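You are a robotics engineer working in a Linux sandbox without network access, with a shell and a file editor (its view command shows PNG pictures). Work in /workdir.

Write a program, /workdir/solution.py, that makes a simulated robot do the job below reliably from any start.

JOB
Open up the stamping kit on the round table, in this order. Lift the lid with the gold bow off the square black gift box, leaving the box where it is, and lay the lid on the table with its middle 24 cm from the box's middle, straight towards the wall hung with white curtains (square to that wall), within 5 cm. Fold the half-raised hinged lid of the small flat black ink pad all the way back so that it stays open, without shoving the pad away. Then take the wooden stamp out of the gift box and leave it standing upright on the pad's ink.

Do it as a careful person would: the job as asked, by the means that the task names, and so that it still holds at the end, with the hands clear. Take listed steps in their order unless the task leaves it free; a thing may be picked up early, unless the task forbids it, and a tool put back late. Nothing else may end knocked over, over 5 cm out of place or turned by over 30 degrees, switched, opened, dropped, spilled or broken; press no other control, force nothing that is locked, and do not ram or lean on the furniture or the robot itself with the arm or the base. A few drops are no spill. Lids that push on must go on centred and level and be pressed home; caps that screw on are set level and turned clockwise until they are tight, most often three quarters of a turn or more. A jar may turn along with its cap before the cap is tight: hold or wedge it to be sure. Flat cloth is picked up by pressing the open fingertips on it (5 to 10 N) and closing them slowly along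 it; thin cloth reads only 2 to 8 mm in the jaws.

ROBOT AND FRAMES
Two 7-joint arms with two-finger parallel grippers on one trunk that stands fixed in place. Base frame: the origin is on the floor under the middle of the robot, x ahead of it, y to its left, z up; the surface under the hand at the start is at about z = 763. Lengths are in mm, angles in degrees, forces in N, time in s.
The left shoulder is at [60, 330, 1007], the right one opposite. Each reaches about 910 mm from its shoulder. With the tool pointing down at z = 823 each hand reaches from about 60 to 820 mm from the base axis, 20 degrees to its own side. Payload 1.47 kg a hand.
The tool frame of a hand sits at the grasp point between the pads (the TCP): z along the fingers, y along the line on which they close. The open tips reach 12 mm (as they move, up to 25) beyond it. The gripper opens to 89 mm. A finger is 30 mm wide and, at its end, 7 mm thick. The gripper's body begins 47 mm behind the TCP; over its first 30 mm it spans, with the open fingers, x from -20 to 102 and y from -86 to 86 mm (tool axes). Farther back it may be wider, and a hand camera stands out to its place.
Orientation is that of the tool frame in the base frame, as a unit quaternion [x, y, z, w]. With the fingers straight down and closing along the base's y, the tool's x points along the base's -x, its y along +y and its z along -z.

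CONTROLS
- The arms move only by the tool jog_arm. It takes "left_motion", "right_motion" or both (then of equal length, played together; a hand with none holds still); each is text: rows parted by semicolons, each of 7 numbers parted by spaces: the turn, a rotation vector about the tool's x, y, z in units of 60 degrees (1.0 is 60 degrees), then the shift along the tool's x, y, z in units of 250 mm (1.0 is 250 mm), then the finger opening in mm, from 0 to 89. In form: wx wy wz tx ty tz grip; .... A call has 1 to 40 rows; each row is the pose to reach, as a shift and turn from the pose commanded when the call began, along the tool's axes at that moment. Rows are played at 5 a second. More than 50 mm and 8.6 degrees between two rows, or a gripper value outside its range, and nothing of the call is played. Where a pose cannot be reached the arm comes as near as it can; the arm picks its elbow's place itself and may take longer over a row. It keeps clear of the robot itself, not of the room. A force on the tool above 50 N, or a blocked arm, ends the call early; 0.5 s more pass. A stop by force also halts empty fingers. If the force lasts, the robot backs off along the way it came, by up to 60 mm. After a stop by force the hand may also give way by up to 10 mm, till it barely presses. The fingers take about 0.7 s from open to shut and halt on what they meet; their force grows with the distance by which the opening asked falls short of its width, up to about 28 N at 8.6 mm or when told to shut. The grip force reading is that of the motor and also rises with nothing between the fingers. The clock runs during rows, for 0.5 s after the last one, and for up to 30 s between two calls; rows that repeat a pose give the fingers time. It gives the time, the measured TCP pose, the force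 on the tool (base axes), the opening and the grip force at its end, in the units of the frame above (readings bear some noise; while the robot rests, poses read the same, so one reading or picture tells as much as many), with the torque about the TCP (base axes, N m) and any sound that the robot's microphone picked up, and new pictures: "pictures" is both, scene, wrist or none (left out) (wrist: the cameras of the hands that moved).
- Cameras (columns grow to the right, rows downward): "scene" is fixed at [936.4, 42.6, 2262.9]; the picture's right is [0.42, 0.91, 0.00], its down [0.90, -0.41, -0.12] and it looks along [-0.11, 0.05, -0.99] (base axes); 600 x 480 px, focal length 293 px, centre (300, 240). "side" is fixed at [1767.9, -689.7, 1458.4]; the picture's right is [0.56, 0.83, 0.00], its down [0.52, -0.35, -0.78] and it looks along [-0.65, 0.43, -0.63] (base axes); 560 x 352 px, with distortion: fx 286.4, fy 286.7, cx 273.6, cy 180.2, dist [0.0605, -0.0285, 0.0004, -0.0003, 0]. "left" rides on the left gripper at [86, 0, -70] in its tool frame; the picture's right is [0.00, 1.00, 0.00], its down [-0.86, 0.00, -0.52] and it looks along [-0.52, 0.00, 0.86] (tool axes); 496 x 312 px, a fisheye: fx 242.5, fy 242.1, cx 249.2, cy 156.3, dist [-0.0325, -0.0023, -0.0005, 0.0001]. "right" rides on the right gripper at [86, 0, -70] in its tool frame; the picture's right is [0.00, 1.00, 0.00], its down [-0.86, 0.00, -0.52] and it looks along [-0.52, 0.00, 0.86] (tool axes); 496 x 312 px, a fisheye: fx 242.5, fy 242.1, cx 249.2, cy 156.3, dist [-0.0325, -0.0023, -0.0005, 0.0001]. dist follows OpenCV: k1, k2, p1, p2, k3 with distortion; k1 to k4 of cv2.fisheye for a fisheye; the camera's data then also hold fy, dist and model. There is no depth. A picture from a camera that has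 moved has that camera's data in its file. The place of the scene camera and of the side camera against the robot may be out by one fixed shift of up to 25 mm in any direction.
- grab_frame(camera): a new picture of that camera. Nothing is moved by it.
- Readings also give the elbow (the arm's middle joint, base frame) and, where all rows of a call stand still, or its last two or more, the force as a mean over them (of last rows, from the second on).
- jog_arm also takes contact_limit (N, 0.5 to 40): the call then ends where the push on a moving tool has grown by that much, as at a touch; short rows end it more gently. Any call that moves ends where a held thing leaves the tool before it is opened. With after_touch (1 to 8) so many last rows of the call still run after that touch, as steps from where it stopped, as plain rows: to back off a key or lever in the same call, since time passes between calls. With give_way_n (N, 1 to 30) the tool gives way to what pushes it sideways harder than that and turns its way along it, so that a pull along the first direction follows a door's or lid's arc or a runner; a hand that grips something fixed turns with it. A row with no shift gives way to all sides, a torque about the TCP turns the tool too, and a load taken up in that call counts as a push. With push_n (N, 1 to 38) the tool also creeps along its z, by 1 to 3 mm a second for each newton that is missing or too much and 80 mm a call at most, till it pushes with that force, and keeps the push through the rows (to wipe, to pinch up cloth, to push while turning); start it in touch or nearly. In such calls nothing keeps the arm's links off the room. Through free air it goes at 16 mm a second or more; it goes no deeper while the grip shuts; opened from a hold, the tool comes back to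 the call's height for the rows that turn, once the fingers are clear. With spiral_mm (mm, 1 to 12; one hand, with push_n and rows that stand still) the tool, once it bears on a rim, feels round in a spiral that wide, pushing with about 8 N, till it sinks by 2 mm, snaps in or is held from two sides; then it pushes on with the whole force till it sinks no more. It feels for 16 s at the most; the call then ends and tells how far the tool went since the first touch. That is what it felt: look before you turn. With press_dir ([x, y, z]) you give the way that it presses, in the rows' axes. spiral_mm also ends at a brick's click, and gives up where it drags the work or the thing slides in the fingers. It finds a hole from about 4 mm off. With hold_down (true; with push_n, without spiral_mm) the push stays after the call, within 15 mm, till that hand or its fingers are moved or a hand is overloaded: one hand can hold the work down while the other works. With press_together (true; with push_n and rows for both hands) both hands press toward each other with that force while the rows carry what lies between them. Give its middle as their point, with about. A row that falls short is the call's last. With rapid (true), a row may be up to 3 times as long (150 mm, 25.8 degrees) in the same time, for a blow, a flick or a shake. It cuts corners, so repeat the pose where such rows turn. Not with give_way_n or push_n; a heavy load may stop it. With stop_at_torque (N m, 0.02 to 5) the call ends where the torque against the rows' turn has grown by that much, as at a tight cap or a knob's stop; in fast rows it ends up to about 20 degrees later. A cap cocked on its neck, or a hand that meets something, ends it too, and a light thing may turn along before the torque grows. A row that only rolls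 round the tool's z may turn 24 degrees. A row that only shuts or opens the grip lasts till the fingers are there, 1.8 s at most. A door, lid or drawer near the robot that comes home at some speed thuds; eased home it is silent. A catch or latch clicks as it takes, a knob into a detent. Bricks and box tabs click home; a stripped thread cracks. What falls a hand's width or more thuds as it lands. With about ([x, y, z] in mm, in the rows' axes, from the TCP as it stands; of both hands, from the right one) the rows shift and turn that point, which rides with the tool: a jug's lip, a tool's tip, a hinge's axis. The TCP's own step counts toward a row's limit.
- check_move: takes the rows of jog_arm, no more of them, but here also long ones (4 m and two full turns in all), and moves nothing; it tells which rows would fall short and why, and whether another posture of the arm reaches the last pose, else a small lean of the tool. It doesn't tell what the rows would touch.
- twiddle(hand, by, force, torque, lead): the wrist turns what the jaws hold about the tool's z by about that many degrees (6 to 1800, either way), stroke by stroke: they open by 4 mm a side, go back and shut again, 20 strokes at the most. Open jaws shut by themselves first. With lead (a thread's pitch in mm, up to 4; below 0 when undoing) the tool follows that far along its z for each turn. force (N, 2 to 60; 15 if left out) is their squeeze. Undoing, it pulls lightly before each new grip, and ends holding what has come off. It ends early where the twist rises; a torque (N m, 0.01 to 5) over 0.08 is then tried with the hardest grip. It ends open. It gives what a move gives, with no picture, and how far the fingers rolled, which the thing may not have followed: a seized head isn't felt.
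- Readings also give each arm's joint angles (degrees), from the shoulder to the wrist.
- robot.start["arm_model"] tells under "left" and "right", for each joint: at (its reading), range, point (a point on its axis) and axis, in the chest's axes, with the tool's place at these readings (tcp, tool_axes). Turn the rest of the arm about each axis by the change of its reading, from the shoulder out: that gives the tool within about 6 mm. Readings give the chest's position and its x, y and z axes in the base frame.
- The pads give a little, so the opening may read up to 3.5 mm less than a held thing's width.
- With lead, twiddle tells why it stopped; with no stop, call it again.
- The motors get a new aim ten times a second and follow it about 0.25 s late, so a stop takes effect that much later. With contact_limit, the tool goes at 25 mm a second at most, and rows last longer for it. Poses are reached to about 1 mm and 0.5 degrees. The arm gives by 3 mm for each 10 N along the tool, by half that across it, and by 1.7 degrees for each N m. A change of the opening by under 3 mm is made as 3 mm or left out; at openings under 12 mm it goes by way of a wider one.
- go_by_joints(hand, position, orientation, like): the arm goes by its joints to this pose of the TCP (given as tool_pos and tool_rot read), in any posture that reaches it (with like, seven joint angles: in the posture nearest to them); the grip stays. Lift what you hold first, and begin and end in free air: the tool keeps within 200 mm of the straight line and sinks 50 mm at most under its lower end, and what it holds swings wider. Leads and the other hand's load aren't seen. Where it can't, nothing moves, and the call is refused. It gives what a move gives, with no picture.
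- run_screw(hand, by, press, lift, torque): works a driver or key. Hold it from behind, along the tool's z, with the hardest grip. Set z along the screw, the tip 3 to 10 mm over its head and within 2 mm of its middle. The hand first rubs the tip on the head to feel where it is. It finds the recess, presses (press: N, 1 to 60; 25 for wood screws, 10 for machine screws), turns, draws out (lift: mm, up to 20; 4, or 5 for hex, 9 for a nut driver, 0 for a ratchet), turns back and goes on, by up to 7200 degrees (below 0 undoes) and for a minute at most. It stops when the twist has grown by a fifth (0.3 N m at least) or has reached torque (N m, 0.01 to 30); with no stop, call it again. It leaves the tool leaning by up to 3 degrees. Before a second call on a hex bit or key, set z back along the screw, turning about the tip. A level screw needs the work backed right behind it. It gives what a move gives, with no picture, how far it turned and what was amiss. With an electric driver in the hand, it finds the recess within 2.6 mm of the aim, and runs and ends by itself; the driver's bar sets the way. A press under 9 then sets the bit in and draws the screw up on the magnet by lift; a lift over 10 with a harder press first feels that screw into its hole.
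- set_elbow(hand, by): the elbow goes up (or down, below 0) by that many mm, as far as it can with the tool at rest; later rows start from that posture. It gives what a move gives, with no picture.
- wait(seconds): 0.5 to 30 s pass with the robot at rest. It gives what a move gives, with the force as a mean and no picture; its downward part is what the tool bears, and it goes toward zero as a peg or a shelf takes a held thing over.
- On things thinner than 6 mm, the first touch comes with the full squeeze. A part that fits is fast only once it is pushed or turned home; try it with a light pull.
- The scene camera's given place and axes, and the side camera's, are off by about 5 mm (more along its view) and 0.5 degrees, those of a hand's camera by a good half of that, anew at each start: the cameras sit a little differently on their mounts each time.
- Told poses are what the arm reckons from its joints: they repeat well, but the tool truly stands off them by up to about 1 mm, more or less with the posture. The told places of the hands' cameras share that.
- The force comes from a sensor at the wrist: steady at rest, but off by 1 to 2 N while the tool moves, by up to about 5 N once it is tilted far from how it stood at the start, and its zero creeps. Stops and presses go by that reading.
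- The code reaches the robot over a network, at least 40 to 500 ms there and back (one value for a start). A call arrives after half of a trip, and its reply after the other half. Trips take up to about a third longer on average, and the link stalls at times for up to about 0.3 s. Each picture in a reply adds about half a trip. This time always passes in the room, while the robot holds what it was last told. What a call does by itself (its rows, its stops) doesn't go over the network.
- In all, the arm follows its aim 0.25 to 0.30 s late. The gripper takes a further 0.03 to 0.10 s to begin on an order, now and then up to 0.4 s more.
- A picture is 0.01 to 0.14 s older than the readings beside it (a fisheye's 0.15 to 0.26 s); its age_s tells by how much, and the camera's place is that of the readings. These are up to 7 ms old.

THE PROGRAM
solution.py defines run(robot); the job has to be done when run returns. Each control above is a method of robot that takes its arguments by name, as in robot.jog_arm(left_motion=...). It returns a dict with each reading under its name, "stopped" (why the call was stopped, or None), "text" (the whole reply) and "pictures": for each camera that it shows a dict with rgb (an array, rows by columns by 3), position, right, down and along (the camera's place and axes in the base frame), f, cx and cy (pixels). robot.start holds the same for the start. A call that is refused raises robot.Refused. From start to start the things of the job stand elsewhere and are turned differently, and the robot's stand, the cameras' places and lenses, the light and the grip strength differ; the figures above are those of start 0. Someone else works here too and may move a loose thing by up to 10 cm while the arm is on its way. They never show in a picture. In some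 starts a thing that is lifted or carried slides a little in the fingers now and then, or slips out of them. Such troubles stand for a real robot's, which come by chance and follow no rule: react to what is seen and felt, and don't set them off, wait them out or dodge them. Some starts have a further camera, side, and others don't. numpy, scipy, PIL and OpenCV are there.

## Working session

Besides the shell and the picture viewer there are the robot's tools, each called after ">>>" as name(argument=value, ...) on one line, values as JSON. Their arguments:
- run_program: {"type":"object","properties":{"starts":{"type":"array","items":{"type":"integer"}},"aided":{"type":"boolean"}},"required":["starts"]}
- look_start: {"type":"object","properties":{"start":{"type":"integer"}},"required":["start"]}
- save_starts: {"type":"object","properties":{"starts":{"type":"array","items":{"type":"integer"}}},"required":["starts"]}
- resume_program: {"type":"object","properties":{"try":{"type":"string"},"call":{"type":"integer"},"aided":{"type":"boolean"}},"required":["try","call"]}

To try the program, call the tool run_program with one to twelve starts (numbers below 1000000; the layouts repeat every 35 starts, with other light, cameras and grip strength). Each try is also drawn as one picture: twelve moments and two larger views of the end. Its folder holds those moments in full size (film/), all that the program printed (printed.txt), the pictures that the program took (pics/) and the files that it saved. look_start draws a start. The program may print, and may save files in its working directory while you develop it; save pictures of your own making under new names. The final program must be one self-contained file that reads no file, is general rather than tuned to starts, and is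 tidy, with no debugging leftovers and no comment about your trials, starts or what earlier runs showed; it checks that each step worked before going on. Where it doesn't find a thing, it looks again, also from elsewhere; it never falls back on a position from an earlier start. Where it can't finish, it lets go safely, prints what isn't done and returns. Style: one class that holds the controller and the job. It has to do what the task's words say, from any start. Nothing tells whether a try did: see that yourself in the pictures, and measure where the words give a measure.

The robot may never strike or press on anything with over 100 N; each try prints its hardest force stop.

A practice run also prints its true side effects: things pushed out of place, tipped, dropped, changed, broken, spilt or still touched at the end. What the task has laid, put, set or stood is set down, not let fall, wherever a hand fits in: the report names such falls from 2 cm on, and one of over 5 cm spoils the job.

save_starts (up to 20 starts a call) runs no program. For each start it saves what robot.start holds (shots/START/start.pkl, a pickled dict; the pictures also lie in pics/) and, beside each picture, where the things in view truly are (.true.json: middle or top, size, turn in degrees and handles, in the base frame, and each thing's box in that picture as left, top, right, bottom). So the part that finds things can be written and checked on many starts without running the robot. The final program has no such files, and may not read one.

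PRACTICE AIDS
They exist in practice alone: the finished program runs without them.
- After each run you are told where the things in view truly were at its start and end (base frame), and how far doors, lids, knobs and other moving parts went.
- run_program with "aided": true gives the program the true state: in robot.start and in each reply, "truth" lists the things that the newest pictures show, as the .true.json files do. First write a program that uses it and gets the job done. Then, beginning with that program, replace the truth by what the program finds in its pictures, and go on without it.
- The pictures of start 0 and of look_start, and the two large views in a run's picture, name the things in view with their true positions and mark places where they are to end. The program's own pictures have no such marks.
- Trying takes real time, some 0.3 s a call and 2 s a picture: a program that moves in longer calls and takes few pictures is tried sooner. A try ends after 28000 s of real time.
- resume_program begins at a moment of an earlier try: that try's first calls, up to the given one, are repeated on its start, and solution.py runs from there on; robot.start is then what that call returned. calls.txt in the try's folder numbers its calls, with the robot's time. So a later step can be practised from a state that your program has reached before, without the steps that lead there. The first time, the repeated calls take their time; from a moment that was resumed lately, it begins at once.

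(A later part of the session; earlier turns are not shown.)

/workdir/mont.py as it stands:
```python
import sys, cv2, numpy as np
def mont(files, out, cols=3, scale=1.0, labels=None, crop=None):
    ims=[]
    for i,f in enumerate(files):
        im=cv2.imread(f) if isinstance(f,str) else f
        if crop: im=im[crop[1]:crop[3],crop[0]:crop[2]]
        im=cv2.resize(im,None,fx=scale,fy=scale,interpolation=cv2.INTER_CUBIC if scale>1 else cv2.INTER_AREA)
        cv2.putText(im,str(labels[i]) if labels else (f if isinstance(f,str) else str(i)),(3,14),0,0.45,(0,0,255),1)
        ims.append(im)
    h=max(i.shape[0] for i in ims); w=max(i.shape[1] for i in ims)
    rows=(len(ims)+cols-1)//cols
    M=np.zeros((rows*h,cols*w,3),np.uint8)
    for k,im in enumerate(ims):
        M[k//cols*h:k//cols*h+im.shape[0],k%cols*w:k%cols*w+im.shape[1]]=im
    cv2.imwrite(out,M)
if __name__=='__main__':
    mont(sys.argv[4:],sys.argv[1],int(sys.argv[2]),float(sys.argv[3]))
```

View /workdir/v/a.png

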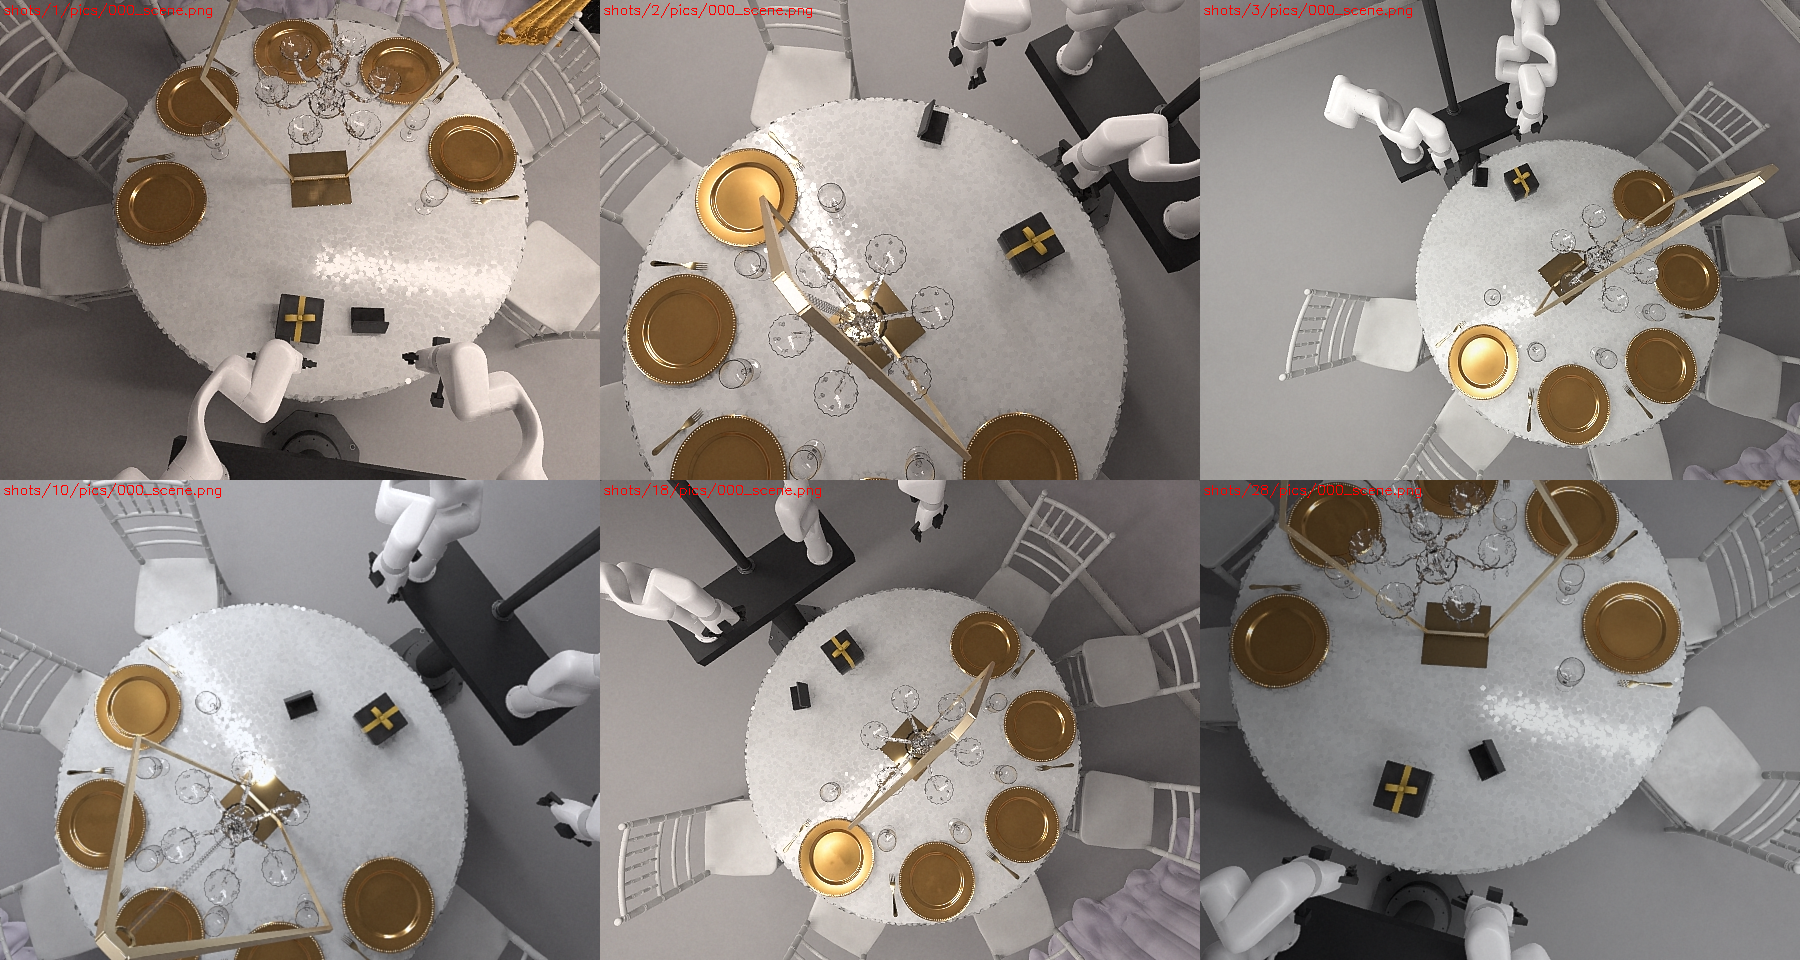

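View /workdir/v/b.png

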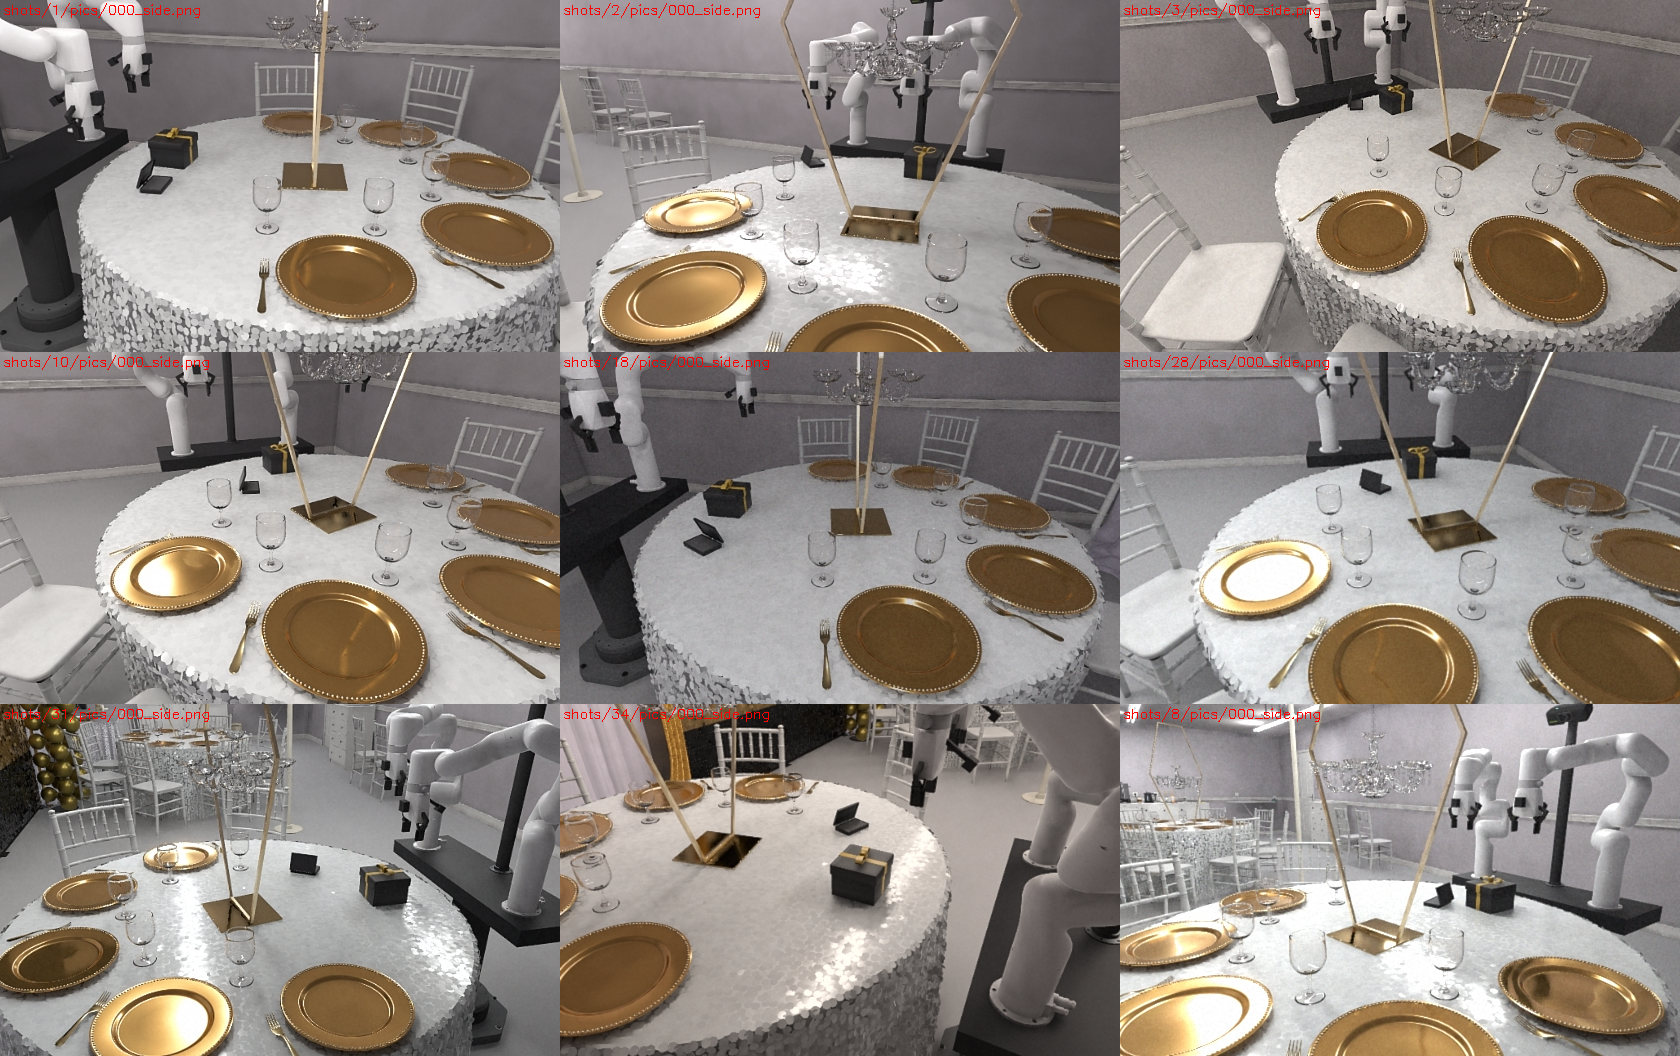

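View /workdir/v/c.png

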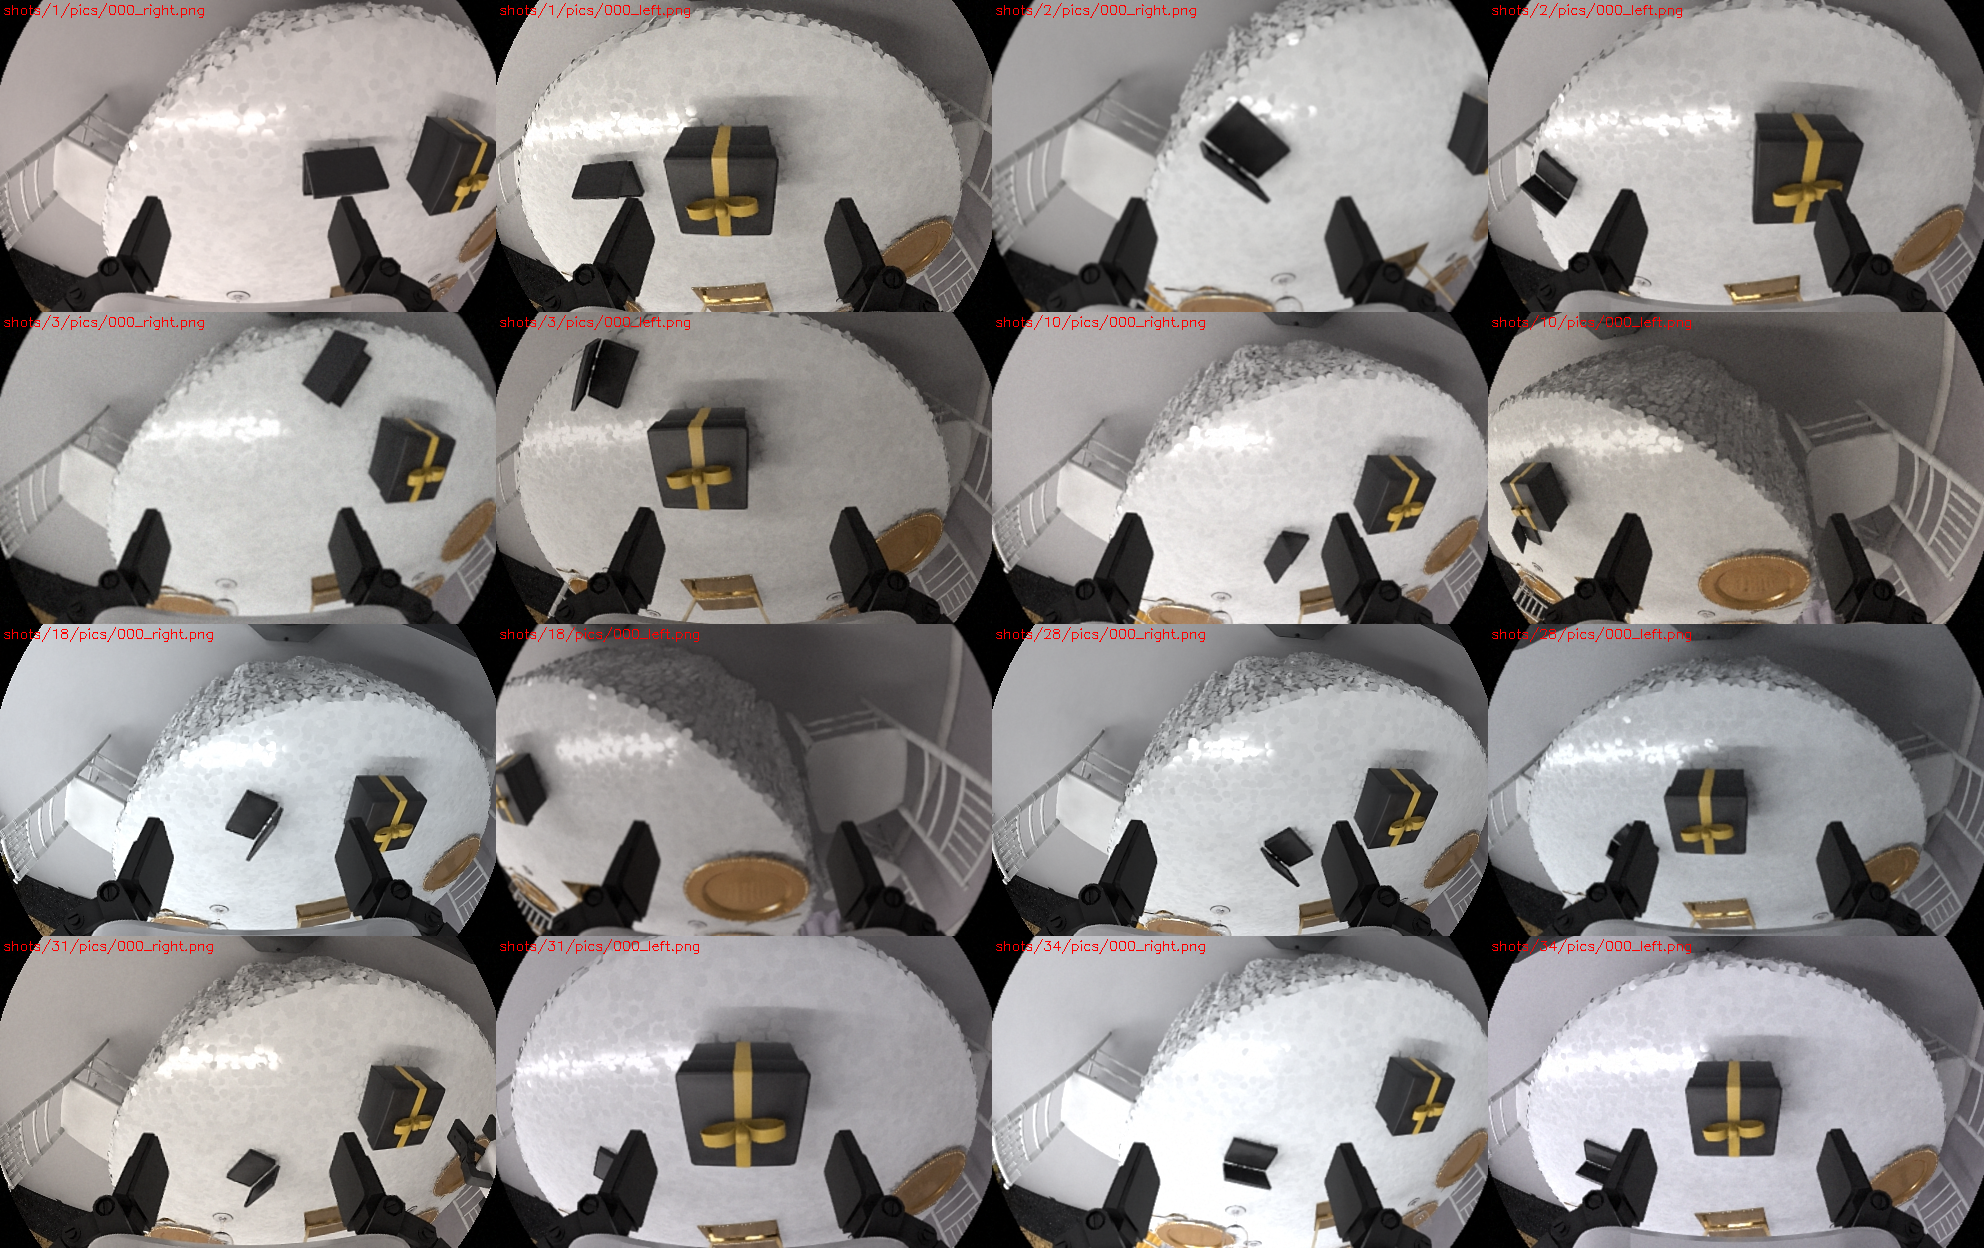

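```bash
cd /workdir; cat > lib0.py <<'E'
import numpy as np, cv2, json
from scipy.spatial.transform import Rotation as Rot, Slerp
def down(yaw=0, tilt=0, tdir=None):
    """yaw: direction in which the camera looks (deg); tilt: fingers lean toward tdir"""
    R=Rot.from_euler('z',yaw,degrees=True)*Rot.from_quat([0,1,0,0])
    a=np.radians(yaw if tdir is None else tdir)
    return Rot.from_rotvec(np.radians(tilt)*np.array([np.sin(a),-np.cos(a),0]))*R
class C:
    def __init__(s,robot):
        s.r=robot; s.last=robot.start; s.grip={h:min(89,robot.start[h+'_width']) for h in('left','right')}
        s.truth={}; s.note(robot.start)
    def note(s,r):
        if 'left_tool_pos' in r or 'right_tool_pos' in r: s.last={**s.last,**r}
        for t in r.get('truth',[]) or []:
            s.truth[t['name']+('_top' if 'top' in t else '')]=t
        return r
    def pose(s,h): return np.array(s.last[h+'_tool_pos']),Rot.from_quat(s.last[h+'_tool_rot'])
    def rows(s,h,wps,step=40,astep=8):
        p0,R0=s.pose(h); p,R=p0,R0; out=[]
        for q,S,g in wps:
            q=np.array(q,float); S=R if S is None else S
            d=(R.inv()*S).as_rotvec()
            n=int(max(1,np.ceil(np.linalg.norm(q-p)/step),np.ceil(np.degrees(np.linalg.norm(d))/astep)))
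            for k in range(1,n+1):
                out.append((p+(q-p)*k/n,R*Rot.from_rotvec(d*k/n),g))
            p,R=q,S
        return out
    def text(s,h,rows):
        p0,R0=s.pose(h)
        return ';'.join(' '.join('%.5f'%v for v in [*np.degrees((R0.inv()*R).as_rotvec())/60,*R0.inv().apply(p-p0)/250,g]) for p,R,g in rows)
    def path(s,h,wps,step=40,astep=8,pictures='none',**kw):
        rows=s.rows(h,wps,step,astep)
        while rows:
            part,rows=rows[:20],rows[20:]
            r=s.note(s.r.jog_arm(**{h+'_motion':s.text(h,part)},pictures='none' if rows else pictures,**kw))
            s.grip[h]=part[-1][2]
            if r['stopped']: break
        print(h,'->',np.round(wps[-1][0],1),'at',r[h+'_tool_pos'],'F',r[h+'_force'],'T',r[h+'_ft_torque'],'w',r[h+'_width'],r[h+'_grip_force'],'stop',r['stopped'],'t',r['t'])
        return r
    def go(s,h,p,R=None,g=None,**kw):
        return s.path(h,[(p,R,s.grip[h] if g is None else g)],**kw)
E
cat > e1.py <<'E'
def run(robot):
    c=C(robot)
    print(c.truth)
    b=np.array(c.truth['box lid']['centre'])
    r=c.go('left',b+[-20,0,90],down(0),pictures='wrist'); print(r['text'])
    r=c.go('left',b+[-90,0,60],down(0,20),pictures='wrist')
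    r=c.go('left',b+[0,60,80],down(-90,10),pictures='wrist')
    r=c.go('left',b+[0,0,80],down(-90),pictures='wrist')
    r=c.go('left',b+[0,0,15],down(-90),g=50,pictures='wrist',contact_limit=5)
    r=c.go('left',b+[0,0,15],down(-90),g=0,pictures='wrist'); print(r['text'])
    r=c.go('left',b+[0,0,65],down(-90),pictures='both',step=10); print(r['text'])
    print(robot.wait(seconds=1)['text'])
    r=c.go('left',b+[200,0,65],down(-90),pictures='both',step=20)
    r=c.go('left',b+[200,0,-65],down(-90),pictures='both',step=20,contact_limit=4); print(r['text'])
    p,R=c.pose('left')
    r=c.go('left',p,g=60)
    r=c.go('left',p+[0,0,150],g=89,pictures='both')
    r=c.go('left',b+[0,0,90],down(-90),pictures='wrist')
    r=c.go('left',b+[0,0,90],down(0),pictures='wrist')
    r=c.go('left',b+[60,0,60],down(0),pictures='wrist')
    r=c.go('left',b+[60,0,60],down(0,-20),pictures='both')
    print(c.truth)
    r=c.go('left',b+[-50,150,150],down(0))
    q=np.array(c.truth['ink pad']['centre']); y=c.truth['ink pad']['yaw']+90
    r=c.go('right',q+[0,0,200],down(y),pictures='wrist')
    r=c.go('right',q+[0,0,110],down(y),pictures='wrist')
    r=c.go('right',q+[0,0,110],down(y+90),pictures='wrist')
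    r=c.go('right',q+[0,-60,90],down(y+90),pictures='wrist')
E
cat lib0.py e1.py > solution.py
```

```text
(no output)
```

>>> run_program(starts=[0], aided=true)

```text
start 0: the program ran to its end; ended at 44 s after 21 calls; force stops 0; side effects: ink pad lid was not taken as far as it goes; picture: runs/004_start0/film.png
truly, at the start (base frame, mm): box lid middle [520.0, 120.0, 860.0], turned -90.0 degrees; far round table top [1051.0, 118.0, 763.0], turned -90.0 degrees; ink pad lid middle [406.0, -28.0, 813.0], turned to 70.0 degrees (shut 0.0, open 178.0); ink pad top [372.0, -33.0, 776.0], turned -80.0 degrees; gift box middle [520.0, 120.0, 811.0], turned -90.0 degrees; ink pad middle [372.0, -33.0, 771.0], turned -80.0 degrees; goblet middle [989.0, -272.0, 837.0], turned -90.0 degrees
truly, at the end (base frame, mm): box lid middle [520.0, 120.0, 860.0], turned -90.0 degrees; far round table top [1051.0, 118.0, 763.0], turned -90.0 degrees; ink pad lid middle [406.0, -28.0, 813.0], turned to 70.0 degrees (shut 0.0, open 178.0); ink pad top [372.0, -33.0, 776.0], turned -80.0 degrees; ink pad middle [372.0, -33.0, 771.0], turned -80.0 degrees; gift box middle [520.0, 120.0, 811.0], turned -90.0 degrees
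truly, parts that move: ink pad lid turns from 0 (shut) to 178 (open) degrees: 70 at the start, 70 to 70 on the way, 70 at the end
s allow a turn about the tool's z of: [0.0, -350.0]
chest position: [0.1, 0.0, 1007.1]
chest axes: [[1.0, 0.0, 0.0], [0.0, 1.0, 0.0], [0.0, 0.0, 1.0]]
left -> [495.6 163.1 933.8] at [495.7, 163.1, 933.8] F [-0.3, -0.3, 0.0] T [0.05, -0.04, 0.02] w 60.0 0.1 stop None t 20.6
left -> [ 495.6  163.1 1083.8] at [495.3, 162.6, 1084.1] F [-0.3, 0.5, -0.5] T [-0.08, -0.05, 0.0] w 88.8 0.1 stop None t 22.3
left -> [520. 120. 950.] at [498.7, 156.9, 1065.7] F [-0.6, 0.3, -0.3] T [-0.03, -0.09, 0.0] w 88.8 0.1 stop None t 24.0
left -> [520. 120. 950.] at [520.9, 120.9, 949.5] F [-0.1, 0.0, 0.2] T [0.01, -0.02, 0.0] w 88.8 0.0 stop None t 27.0
left -> [580. 120. 920.] at [579.3, 119.0, 920.5] F [-0.6, -0.8, -0.2] T [0.1, -0.08, 0.01] w 88.8 0.2 stop None t 28.7
left -> [580. 120. 920.] at [580.3, 120.7, 920.1] F [-0.3, 0.0, 0.1] T [0.0, -0.04, 0.01] w 88.8 0.0 stop None t 30.4
{'box lid': {'name': 'box lid', 'centre': [520.0, 120.0, 860.0], 'size': [139.0, 139.0, 52.0], 'yaw': -90.0, 'tilt': 0, 'foot_top_z': [834.0, 886.0]}, 'far round table_top': {'name': 'far round table', 'top': [1051.0, 118.0, 763.0], 'size': [1040.0, 1040.0], 'yaw': -90.0}, 'ink pad lid': {'name': 'ink pad lid', 'centre': [406.0, -28.0, 813.0], 'moves': 'turns', 'axis': [-0.17, 0.99, 0.0], 'pivot': [409.0, -27.0, 775.0], 'now': 70.0, 'shut_open': [0.0, 178.0]}, 'ink pad_top': {'name': 'ink pad', 'top': [372.0, -33.0, 776.0], 'size': [96.0, 58.0], 'yaw': -80.0}, 'gift box': {'name': 'gift box', 'centre': [520.0, 120.0, 811.0], 'size': [131.0, 131.0, 97.0], 'yaw': -90.0, 'tilt': 0, 'foot_top_z': [763.0, 860.0]}, 'ink pad': {'name': 'ink pad', 'centre': [372.0, -33.0, 771.0], 'size': [110.0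, 72.0, 16.0], 'yaw': -80.0, 'tilt': 0, 'foot_top_z': [763.0, 779.0]}, 'goblet': {'name': 'goblet', 'centre': [989.0, -272.0, 837.0], 'size': [79.0, 79.0, 148.0], 'yaw': -90.0, 'tilt': 0, 'foot_top_z': [763.0, 911.0]}}
left -> [ 470.  270. 1010.] at [470.8, 269.5, 1009.5] F [-0.4, 0.1, -0.2] T [-0.01, -0.07, 0.0] w 88.8 0.1 stop None t 33.8
right -> [372. -33. 971.] at [372.4, -33.4, 971.2] F [-0.2, -0.2, 0.1] T [0.02, -0.04, 0.01] w 88.8 0.1 stop None t 36.5
right -> [372. -33. 881.] at [370.8, -32.3, 881.0] F [-0.1, 0.2, 0.4] T [-0.01, -0.03, 0.01] w 88.8 0.2 stop None t 38.2
right -> [372. -33. 881.] at [372.8, -33.3, 880.9] F [0.0, 0.2, 0.2] T [-0.03, -0.02, 0.01] w 88.8 0.1 stop None t 42.0
right -> [372. -93. 861.] at [372.6, -35.6, 879.0] F [0.0, 0.0, 0.1] T [-0.01, -0.02, 0.01] w 88.8 0.0 stop None t 43.3
```

```bash
cd /workdir; ls runs/004_start0 runs/004_start0/pics; cut -c1-300 runs/004_start0/printed.txt | grep -v '^right_\|^chest'; cut -c1-200 runs/004_start0/calls.txt
```

```text
runs/004_start0:
calls.txt
film
film.png
pics
printed.txt
solution.py

runs/004_start0/pics:
000_left.json
000_left.png
000_right.json
000_right.png
000_scene.json
000_scene.png
000_side.json
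000_side.png
001_left.json
001_left.png
002_left.json
002_left.png
003_left.json
003_left.png
005_left.json
005_left.png
006_left.json
006_left.png
007_left.json
007_left.png
009_left.json
009_left.png
009_scene.json
009_scene.png
011_left.json
011_left.png
011_scene.json
011_scene.png
012_left.json
012_left.png
012_scene.json
012_scene.png
014_left.json
014_left.png
014_scene.json
014_scene.png
015_left.json
015_left.png
016_left.json
016_left.png
017_left.json
017_left.png
019_left.json
019_left.png
019_scene.json
019_scene.png
021_right.json
021_right.png
023_right.json
023_right.png
024_right.json
024_right.png
026_right.json
026_right.png
{'box lid': {'name': 'box lid', 'centre': [520.0, 120.0, 860.0], 'size': [139.0, 139.0, 52.0], 'yaw': -90.0, 'tilt': 0, 'foot_top_z': [834.0, 886.0]}, 'far round table_top': {'name': 'far round table', 'top': [1051.0, 118.0, 763.0], 'size': [1040.0, 1040.0], 'yaw': -90.0}, 'ink pad lid': {'name': 'i
left -> [500. 120. 950.] at [500.5, 120.1, 950.1] F [-0.2, -0.6, 0.0] T [0.09, -0.04, 0.0] w 88.8 0.1 stop None t 1.6
t: 1.6
left_tool_pos: [500.5, 120.1, 950.1]
left_tool_rot: [-0.001, 1.0, 0.002, -0.002]
left_force: [-0.2, -0.6, 0.0]
left_ft_torque: [0.09, -0.04, 0.0]
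left_width: 88.8
left_grip_force: 0.1
left_joint angles: [90.2, 11.5, -68.4, 114.1, 11.9, 62.4, -163.4]
left_elbow: [108.8, 252.0, 1289.9]
left joints allow a turn about the tool's z of: [10.0, -360.0]
left -> [430. 120. 920.] at [429.3, 120.0, 919.9] F [-0.4, 0.2, -0.2] T [-0.03, -0.05, -0.02] w 88.8 0.0 stop None t 3.5
left -> [520. 180. 940.] at [496.0, 163.4, 933.3] F [-0.2, -0.4, -0.1] T [0.06, -0.03, 0.01] w 88.8 0.0 stop None t 6.8
left -> [520. 120. 940.] at [495.8, 162.9, 933.8] F [-0.4, -0.5, 0.2] T [0.08, -0.05, 0.01] w 88.8 0.1 stop None t 8.2
left -> [520. 120. 875.] at [495.7, 163.1, 933.8] F [-0.5, -0.3, 0.0] T [0.06, -0.06, 0.01] w 50.0 0.0 stop None t 10.2
left -> [520. 120. 875.] at [495.7, 163.1, 933.8] F [-0.2, -0.2, 0.2] T [0.03, -0.02, 0.0] w 0.0 23.1 stop None t 12.1
t: 12.1
left_tool_pos: [495.7, 163.1, 933.8]
left_tool_rot: [0.541, 0.834, -0.05, 0.095]
left_force: [-0.2, -0.2, 0.2]
left_ft_torque: [0.03, -0.02, 0.0]
left_width: 0.0
left_grip_force: 23.1
left_joint angles: [132.3, -106.4, -56.9, 123.3, -88.9, 114.3, -175.3]
left_elbow: [286.9, 514.0, 952.0]
left hand out of reach, approached as far as the arm can: row 1 (row 1: joint 7 at its end (1 is at the shoulder); short by 19.0 mm and 7.0 degrees)
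left joints allow a turn about the tool's z of: [0.0, -350.0]
left -> [520. 120. 925.] at [495.7, 163.1, 933.8] F [-0.3, -0.2, 0.2] T [0.04, -0.05, 0.01] w 0.0 22.7 stop None t 13.4
t: 13.4
left_tool_pos: [495.7, 163.1, 933.8]
left_tool_rot: [0.541, 0.834, -0.05, 0.095]
left_force: [-0.3, -0.2, 0.2]
left_ft_torque: [0.04, -0.05, 0.01]
left_width: 0.0
left_grip_force: 22.7
left_joint angles: [132.3, -106.4, -56.9, 123.3, -88.9, 114.2, -175.3]
left_elbow: [286.9, 514.0, 952.0]
left hand out of reach, approached as far as the arm can: row 1 (row 1: joint 7 at its end (1 is at the shoulder); short by 8.0 mm and 4.0 degrees)
left joints allow a turn about the tool's z of: [0.0, -350.0]
t: 15.7
left_tool_pos: [495.7, 163.1, 933.8]
left_tool_rot: [0.541, 0.834, -0.05, 0.095]
left_force: [-0.3, -0.2, 0.1]
left_mean force: [-0.3, -0.27, 0.07]
left_ft_torque: [0.03, -0.04, 0.01]
left_width: 0.0
left_grip_force: 22.2
left_joint angles: [132.3, -106.4, -56.9, 123.3, -88.9, 114.3, -175.3]
left_elbow: [286.9, 514.0, 952.0]
left -> [720. 120. 925.] at [495.7, 163.1, 933.8] F [-0.4, -0.1, 0.0] T [0.03, -0.06, 0.02] w 0.0 22.7 stop None t 16.9
left -> [720. 120. 795.] at [495.6, 163.1, 933.8] F [-0.2, -0.2, 0.0] T [0.03, -0.03, 0.01] w 0.0 22.5 stop None t 18.4
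t: 18.4
left_tool_pos: [495.6, 163.1, 933.8]
left_tool_rot: [0.541, 0.834, -0.05, 0.095]
left_force: [-0.2, -0.2, 0.0]
left_ft_torque: [0.03, -0.03, 0.01]
left_width: 0.0
left_grip_force: 22.5
left_joint angles: [132.3, -106.4, -56.9, 123.3, -88.9, 114.3, -175.3]
left_elbow: [286.9, 514.0, 952.0]
left hand out of reach, approached as far as the arm can: row 1 (row 1: joint 7 at its end (1 is at the shoulder); short by 19.0 mm and 2.0 degrees)
left joints allow a turn about the tool's z of: [0.0, -350.0]
left -> [495.6 163.1 933.8] at [495.7, 163.1, 933.8] F [-0.3, -0.3, 0.0] T [0.05, -0.04, 0.02] w 60.0 0.1 stop None t 20.6
left -> [ 495.6  163.1 1083.8] at [495.3, 162.6, 1084.1] F [-0.3, 0.5, -0.5] T [-0.08, -0.05, 0.0] w 88.8 0.1 stop None t 22.3
left -> [520. 120. 950.] at [498.7, 156.9, 1065.7] F [-0.6, 0.3, -0.3] T [-0.03, -0.09, 0.0] w 88.8 0.1 stop None t 24.0
left -> [520. 120. 950.] at [520.9, 120.9, 949.5] F [-0.1, 0.0, 0.2] T [0.01, -0.02, 0.0] w 88.8 0.0 stop None t 27.0
left -> [580. 120. 920.] at [579.3, 119.0, 920.5] F [-0.6, -0.8, -0.2] T [0.1, -0.08, 0.01] w 88.8 0.2 stop None t 28.7
left -> [580. 120. 920.] at [580.3, 120.7, 920.1] F [-0.3, 0.0, 0.1] T [0.0, -0.04, 0.01] w 88.8 0.0 stop None t 30.4
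{'box lid': {'name': 'box lid', 'centre': [520.0, 120.0, 860.0], 'size': [139.0, 139.0, 52.0], 'yaw': -90.0, 'tilt': 0, 'foot_top_z': [834.0, 886.0]}, 'far round table_top': {'name': 'far round table', 'top': [1051.0, 118.0, 763.0], 'size': [1040.0, 1040.0], 'yaw': -90.0}, 'ink pad lid': {'name': 'i
left -> [ 470.  270. 1010.] at [470.8, 269.5, 1009.5] F [-0.4, 0.1, -0.2] T [-0.01, -0.07, 0.0] w 88.8 0.1 stop None t 33.8
right -> [372. -33. 971.] at [372.4, -33.4, 971.2] F [-0.2, -0.2, 0.1] T [0.02, -0.04, 0.01] w 88.8 0.1 stop None t 36.5
right -> [372. -33. 881.] at [370.8, -32.3, 881.0] F [-0.1, 0.2, 0.4] T [-0.01, -0.03, 0.01] w 88.8 0.2 stop None t 38.2
right -> [372. -33. 881.] at [372.8, -33.3, 880.9] F [0.0, 0.2, 0.2] T [-0.03, -0.02, 0.01] w 88.8 0.1 stop None t 42.0
right -> [372. -93. 861.] at [372.6, -35.6, 879.0] F [0.0, 0.0, 0.1] T [-0.01, -0.02, 0.01] w 88.8 0.0 stop None t 43.3
1 1.6 s jog_arm
2 3.5 s jog_arm
3 6.8 s jog_arm
4 8.2 s jog_arm
5 10.2 s jog_arm
6 12.1 s jog_arm
7 13.4 s jog_arm
8 15.7 s wait
9 16.9 s jog_arm
10 18.4 s jog_arm
11 20.6 s jog_arm
12 22.3 s jog_arm
13 24.0 s jog_arm
14 27.0 s jog_arm
15 28.7 s jog_arm
16 30.4 s jog_arm
17 33.8 s jog_arm
18 36.5 s jog_arm
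19 38.2 s jog_arm
20 42.0 s jog_arm
21 43.3 s jog_arm
```

View /workdir/runs/004_start0/film.png

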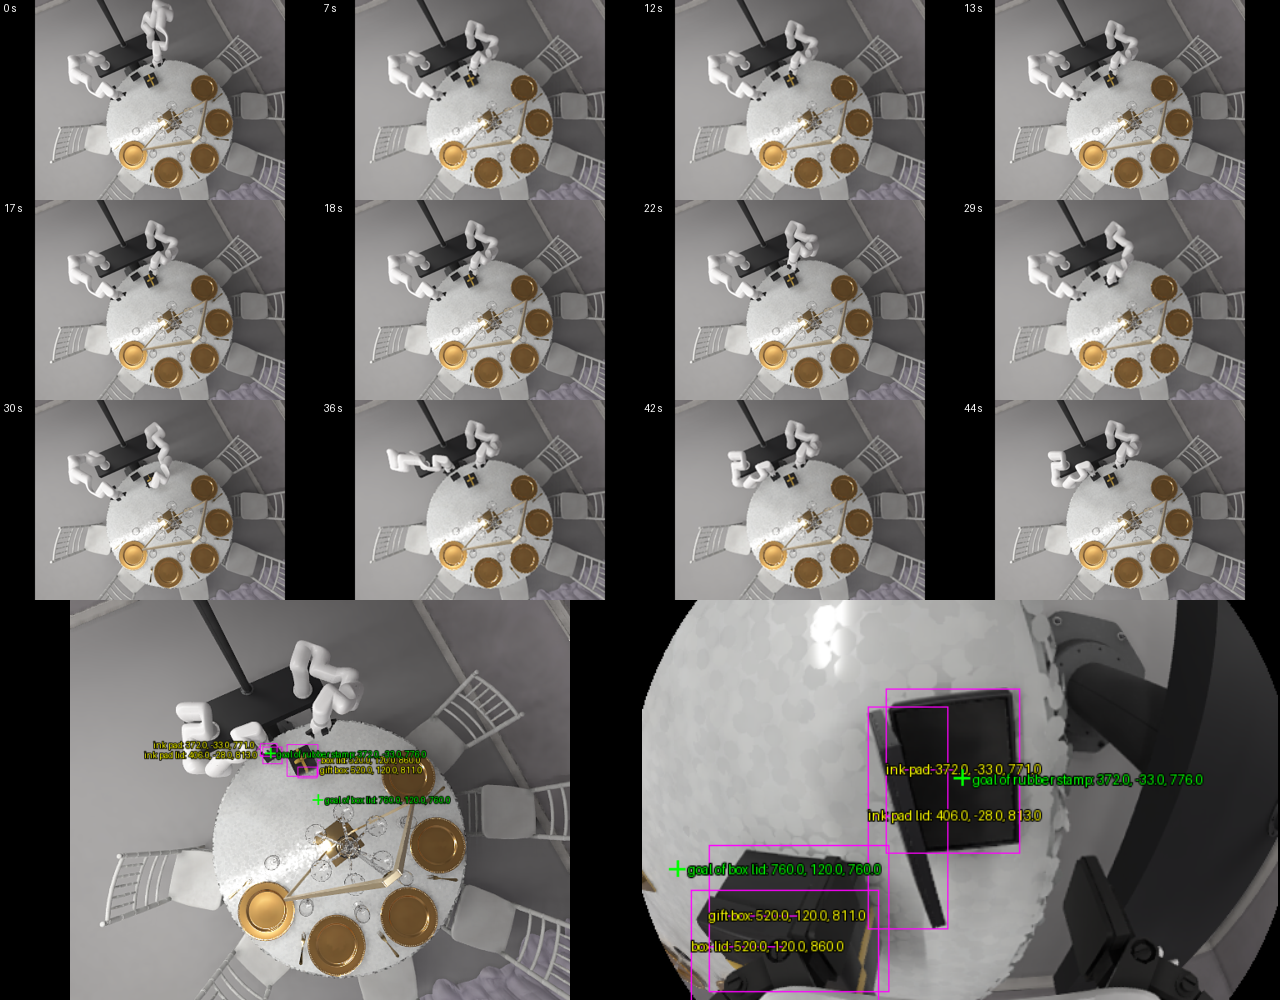

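```bash
cd /workdir; python3 mont.py v/a.png 2 1.8 runs/004_start0/pics/{001_left,002_left,003_left,017_left,021_right,023_right}.png
```

```text
(no output)
```

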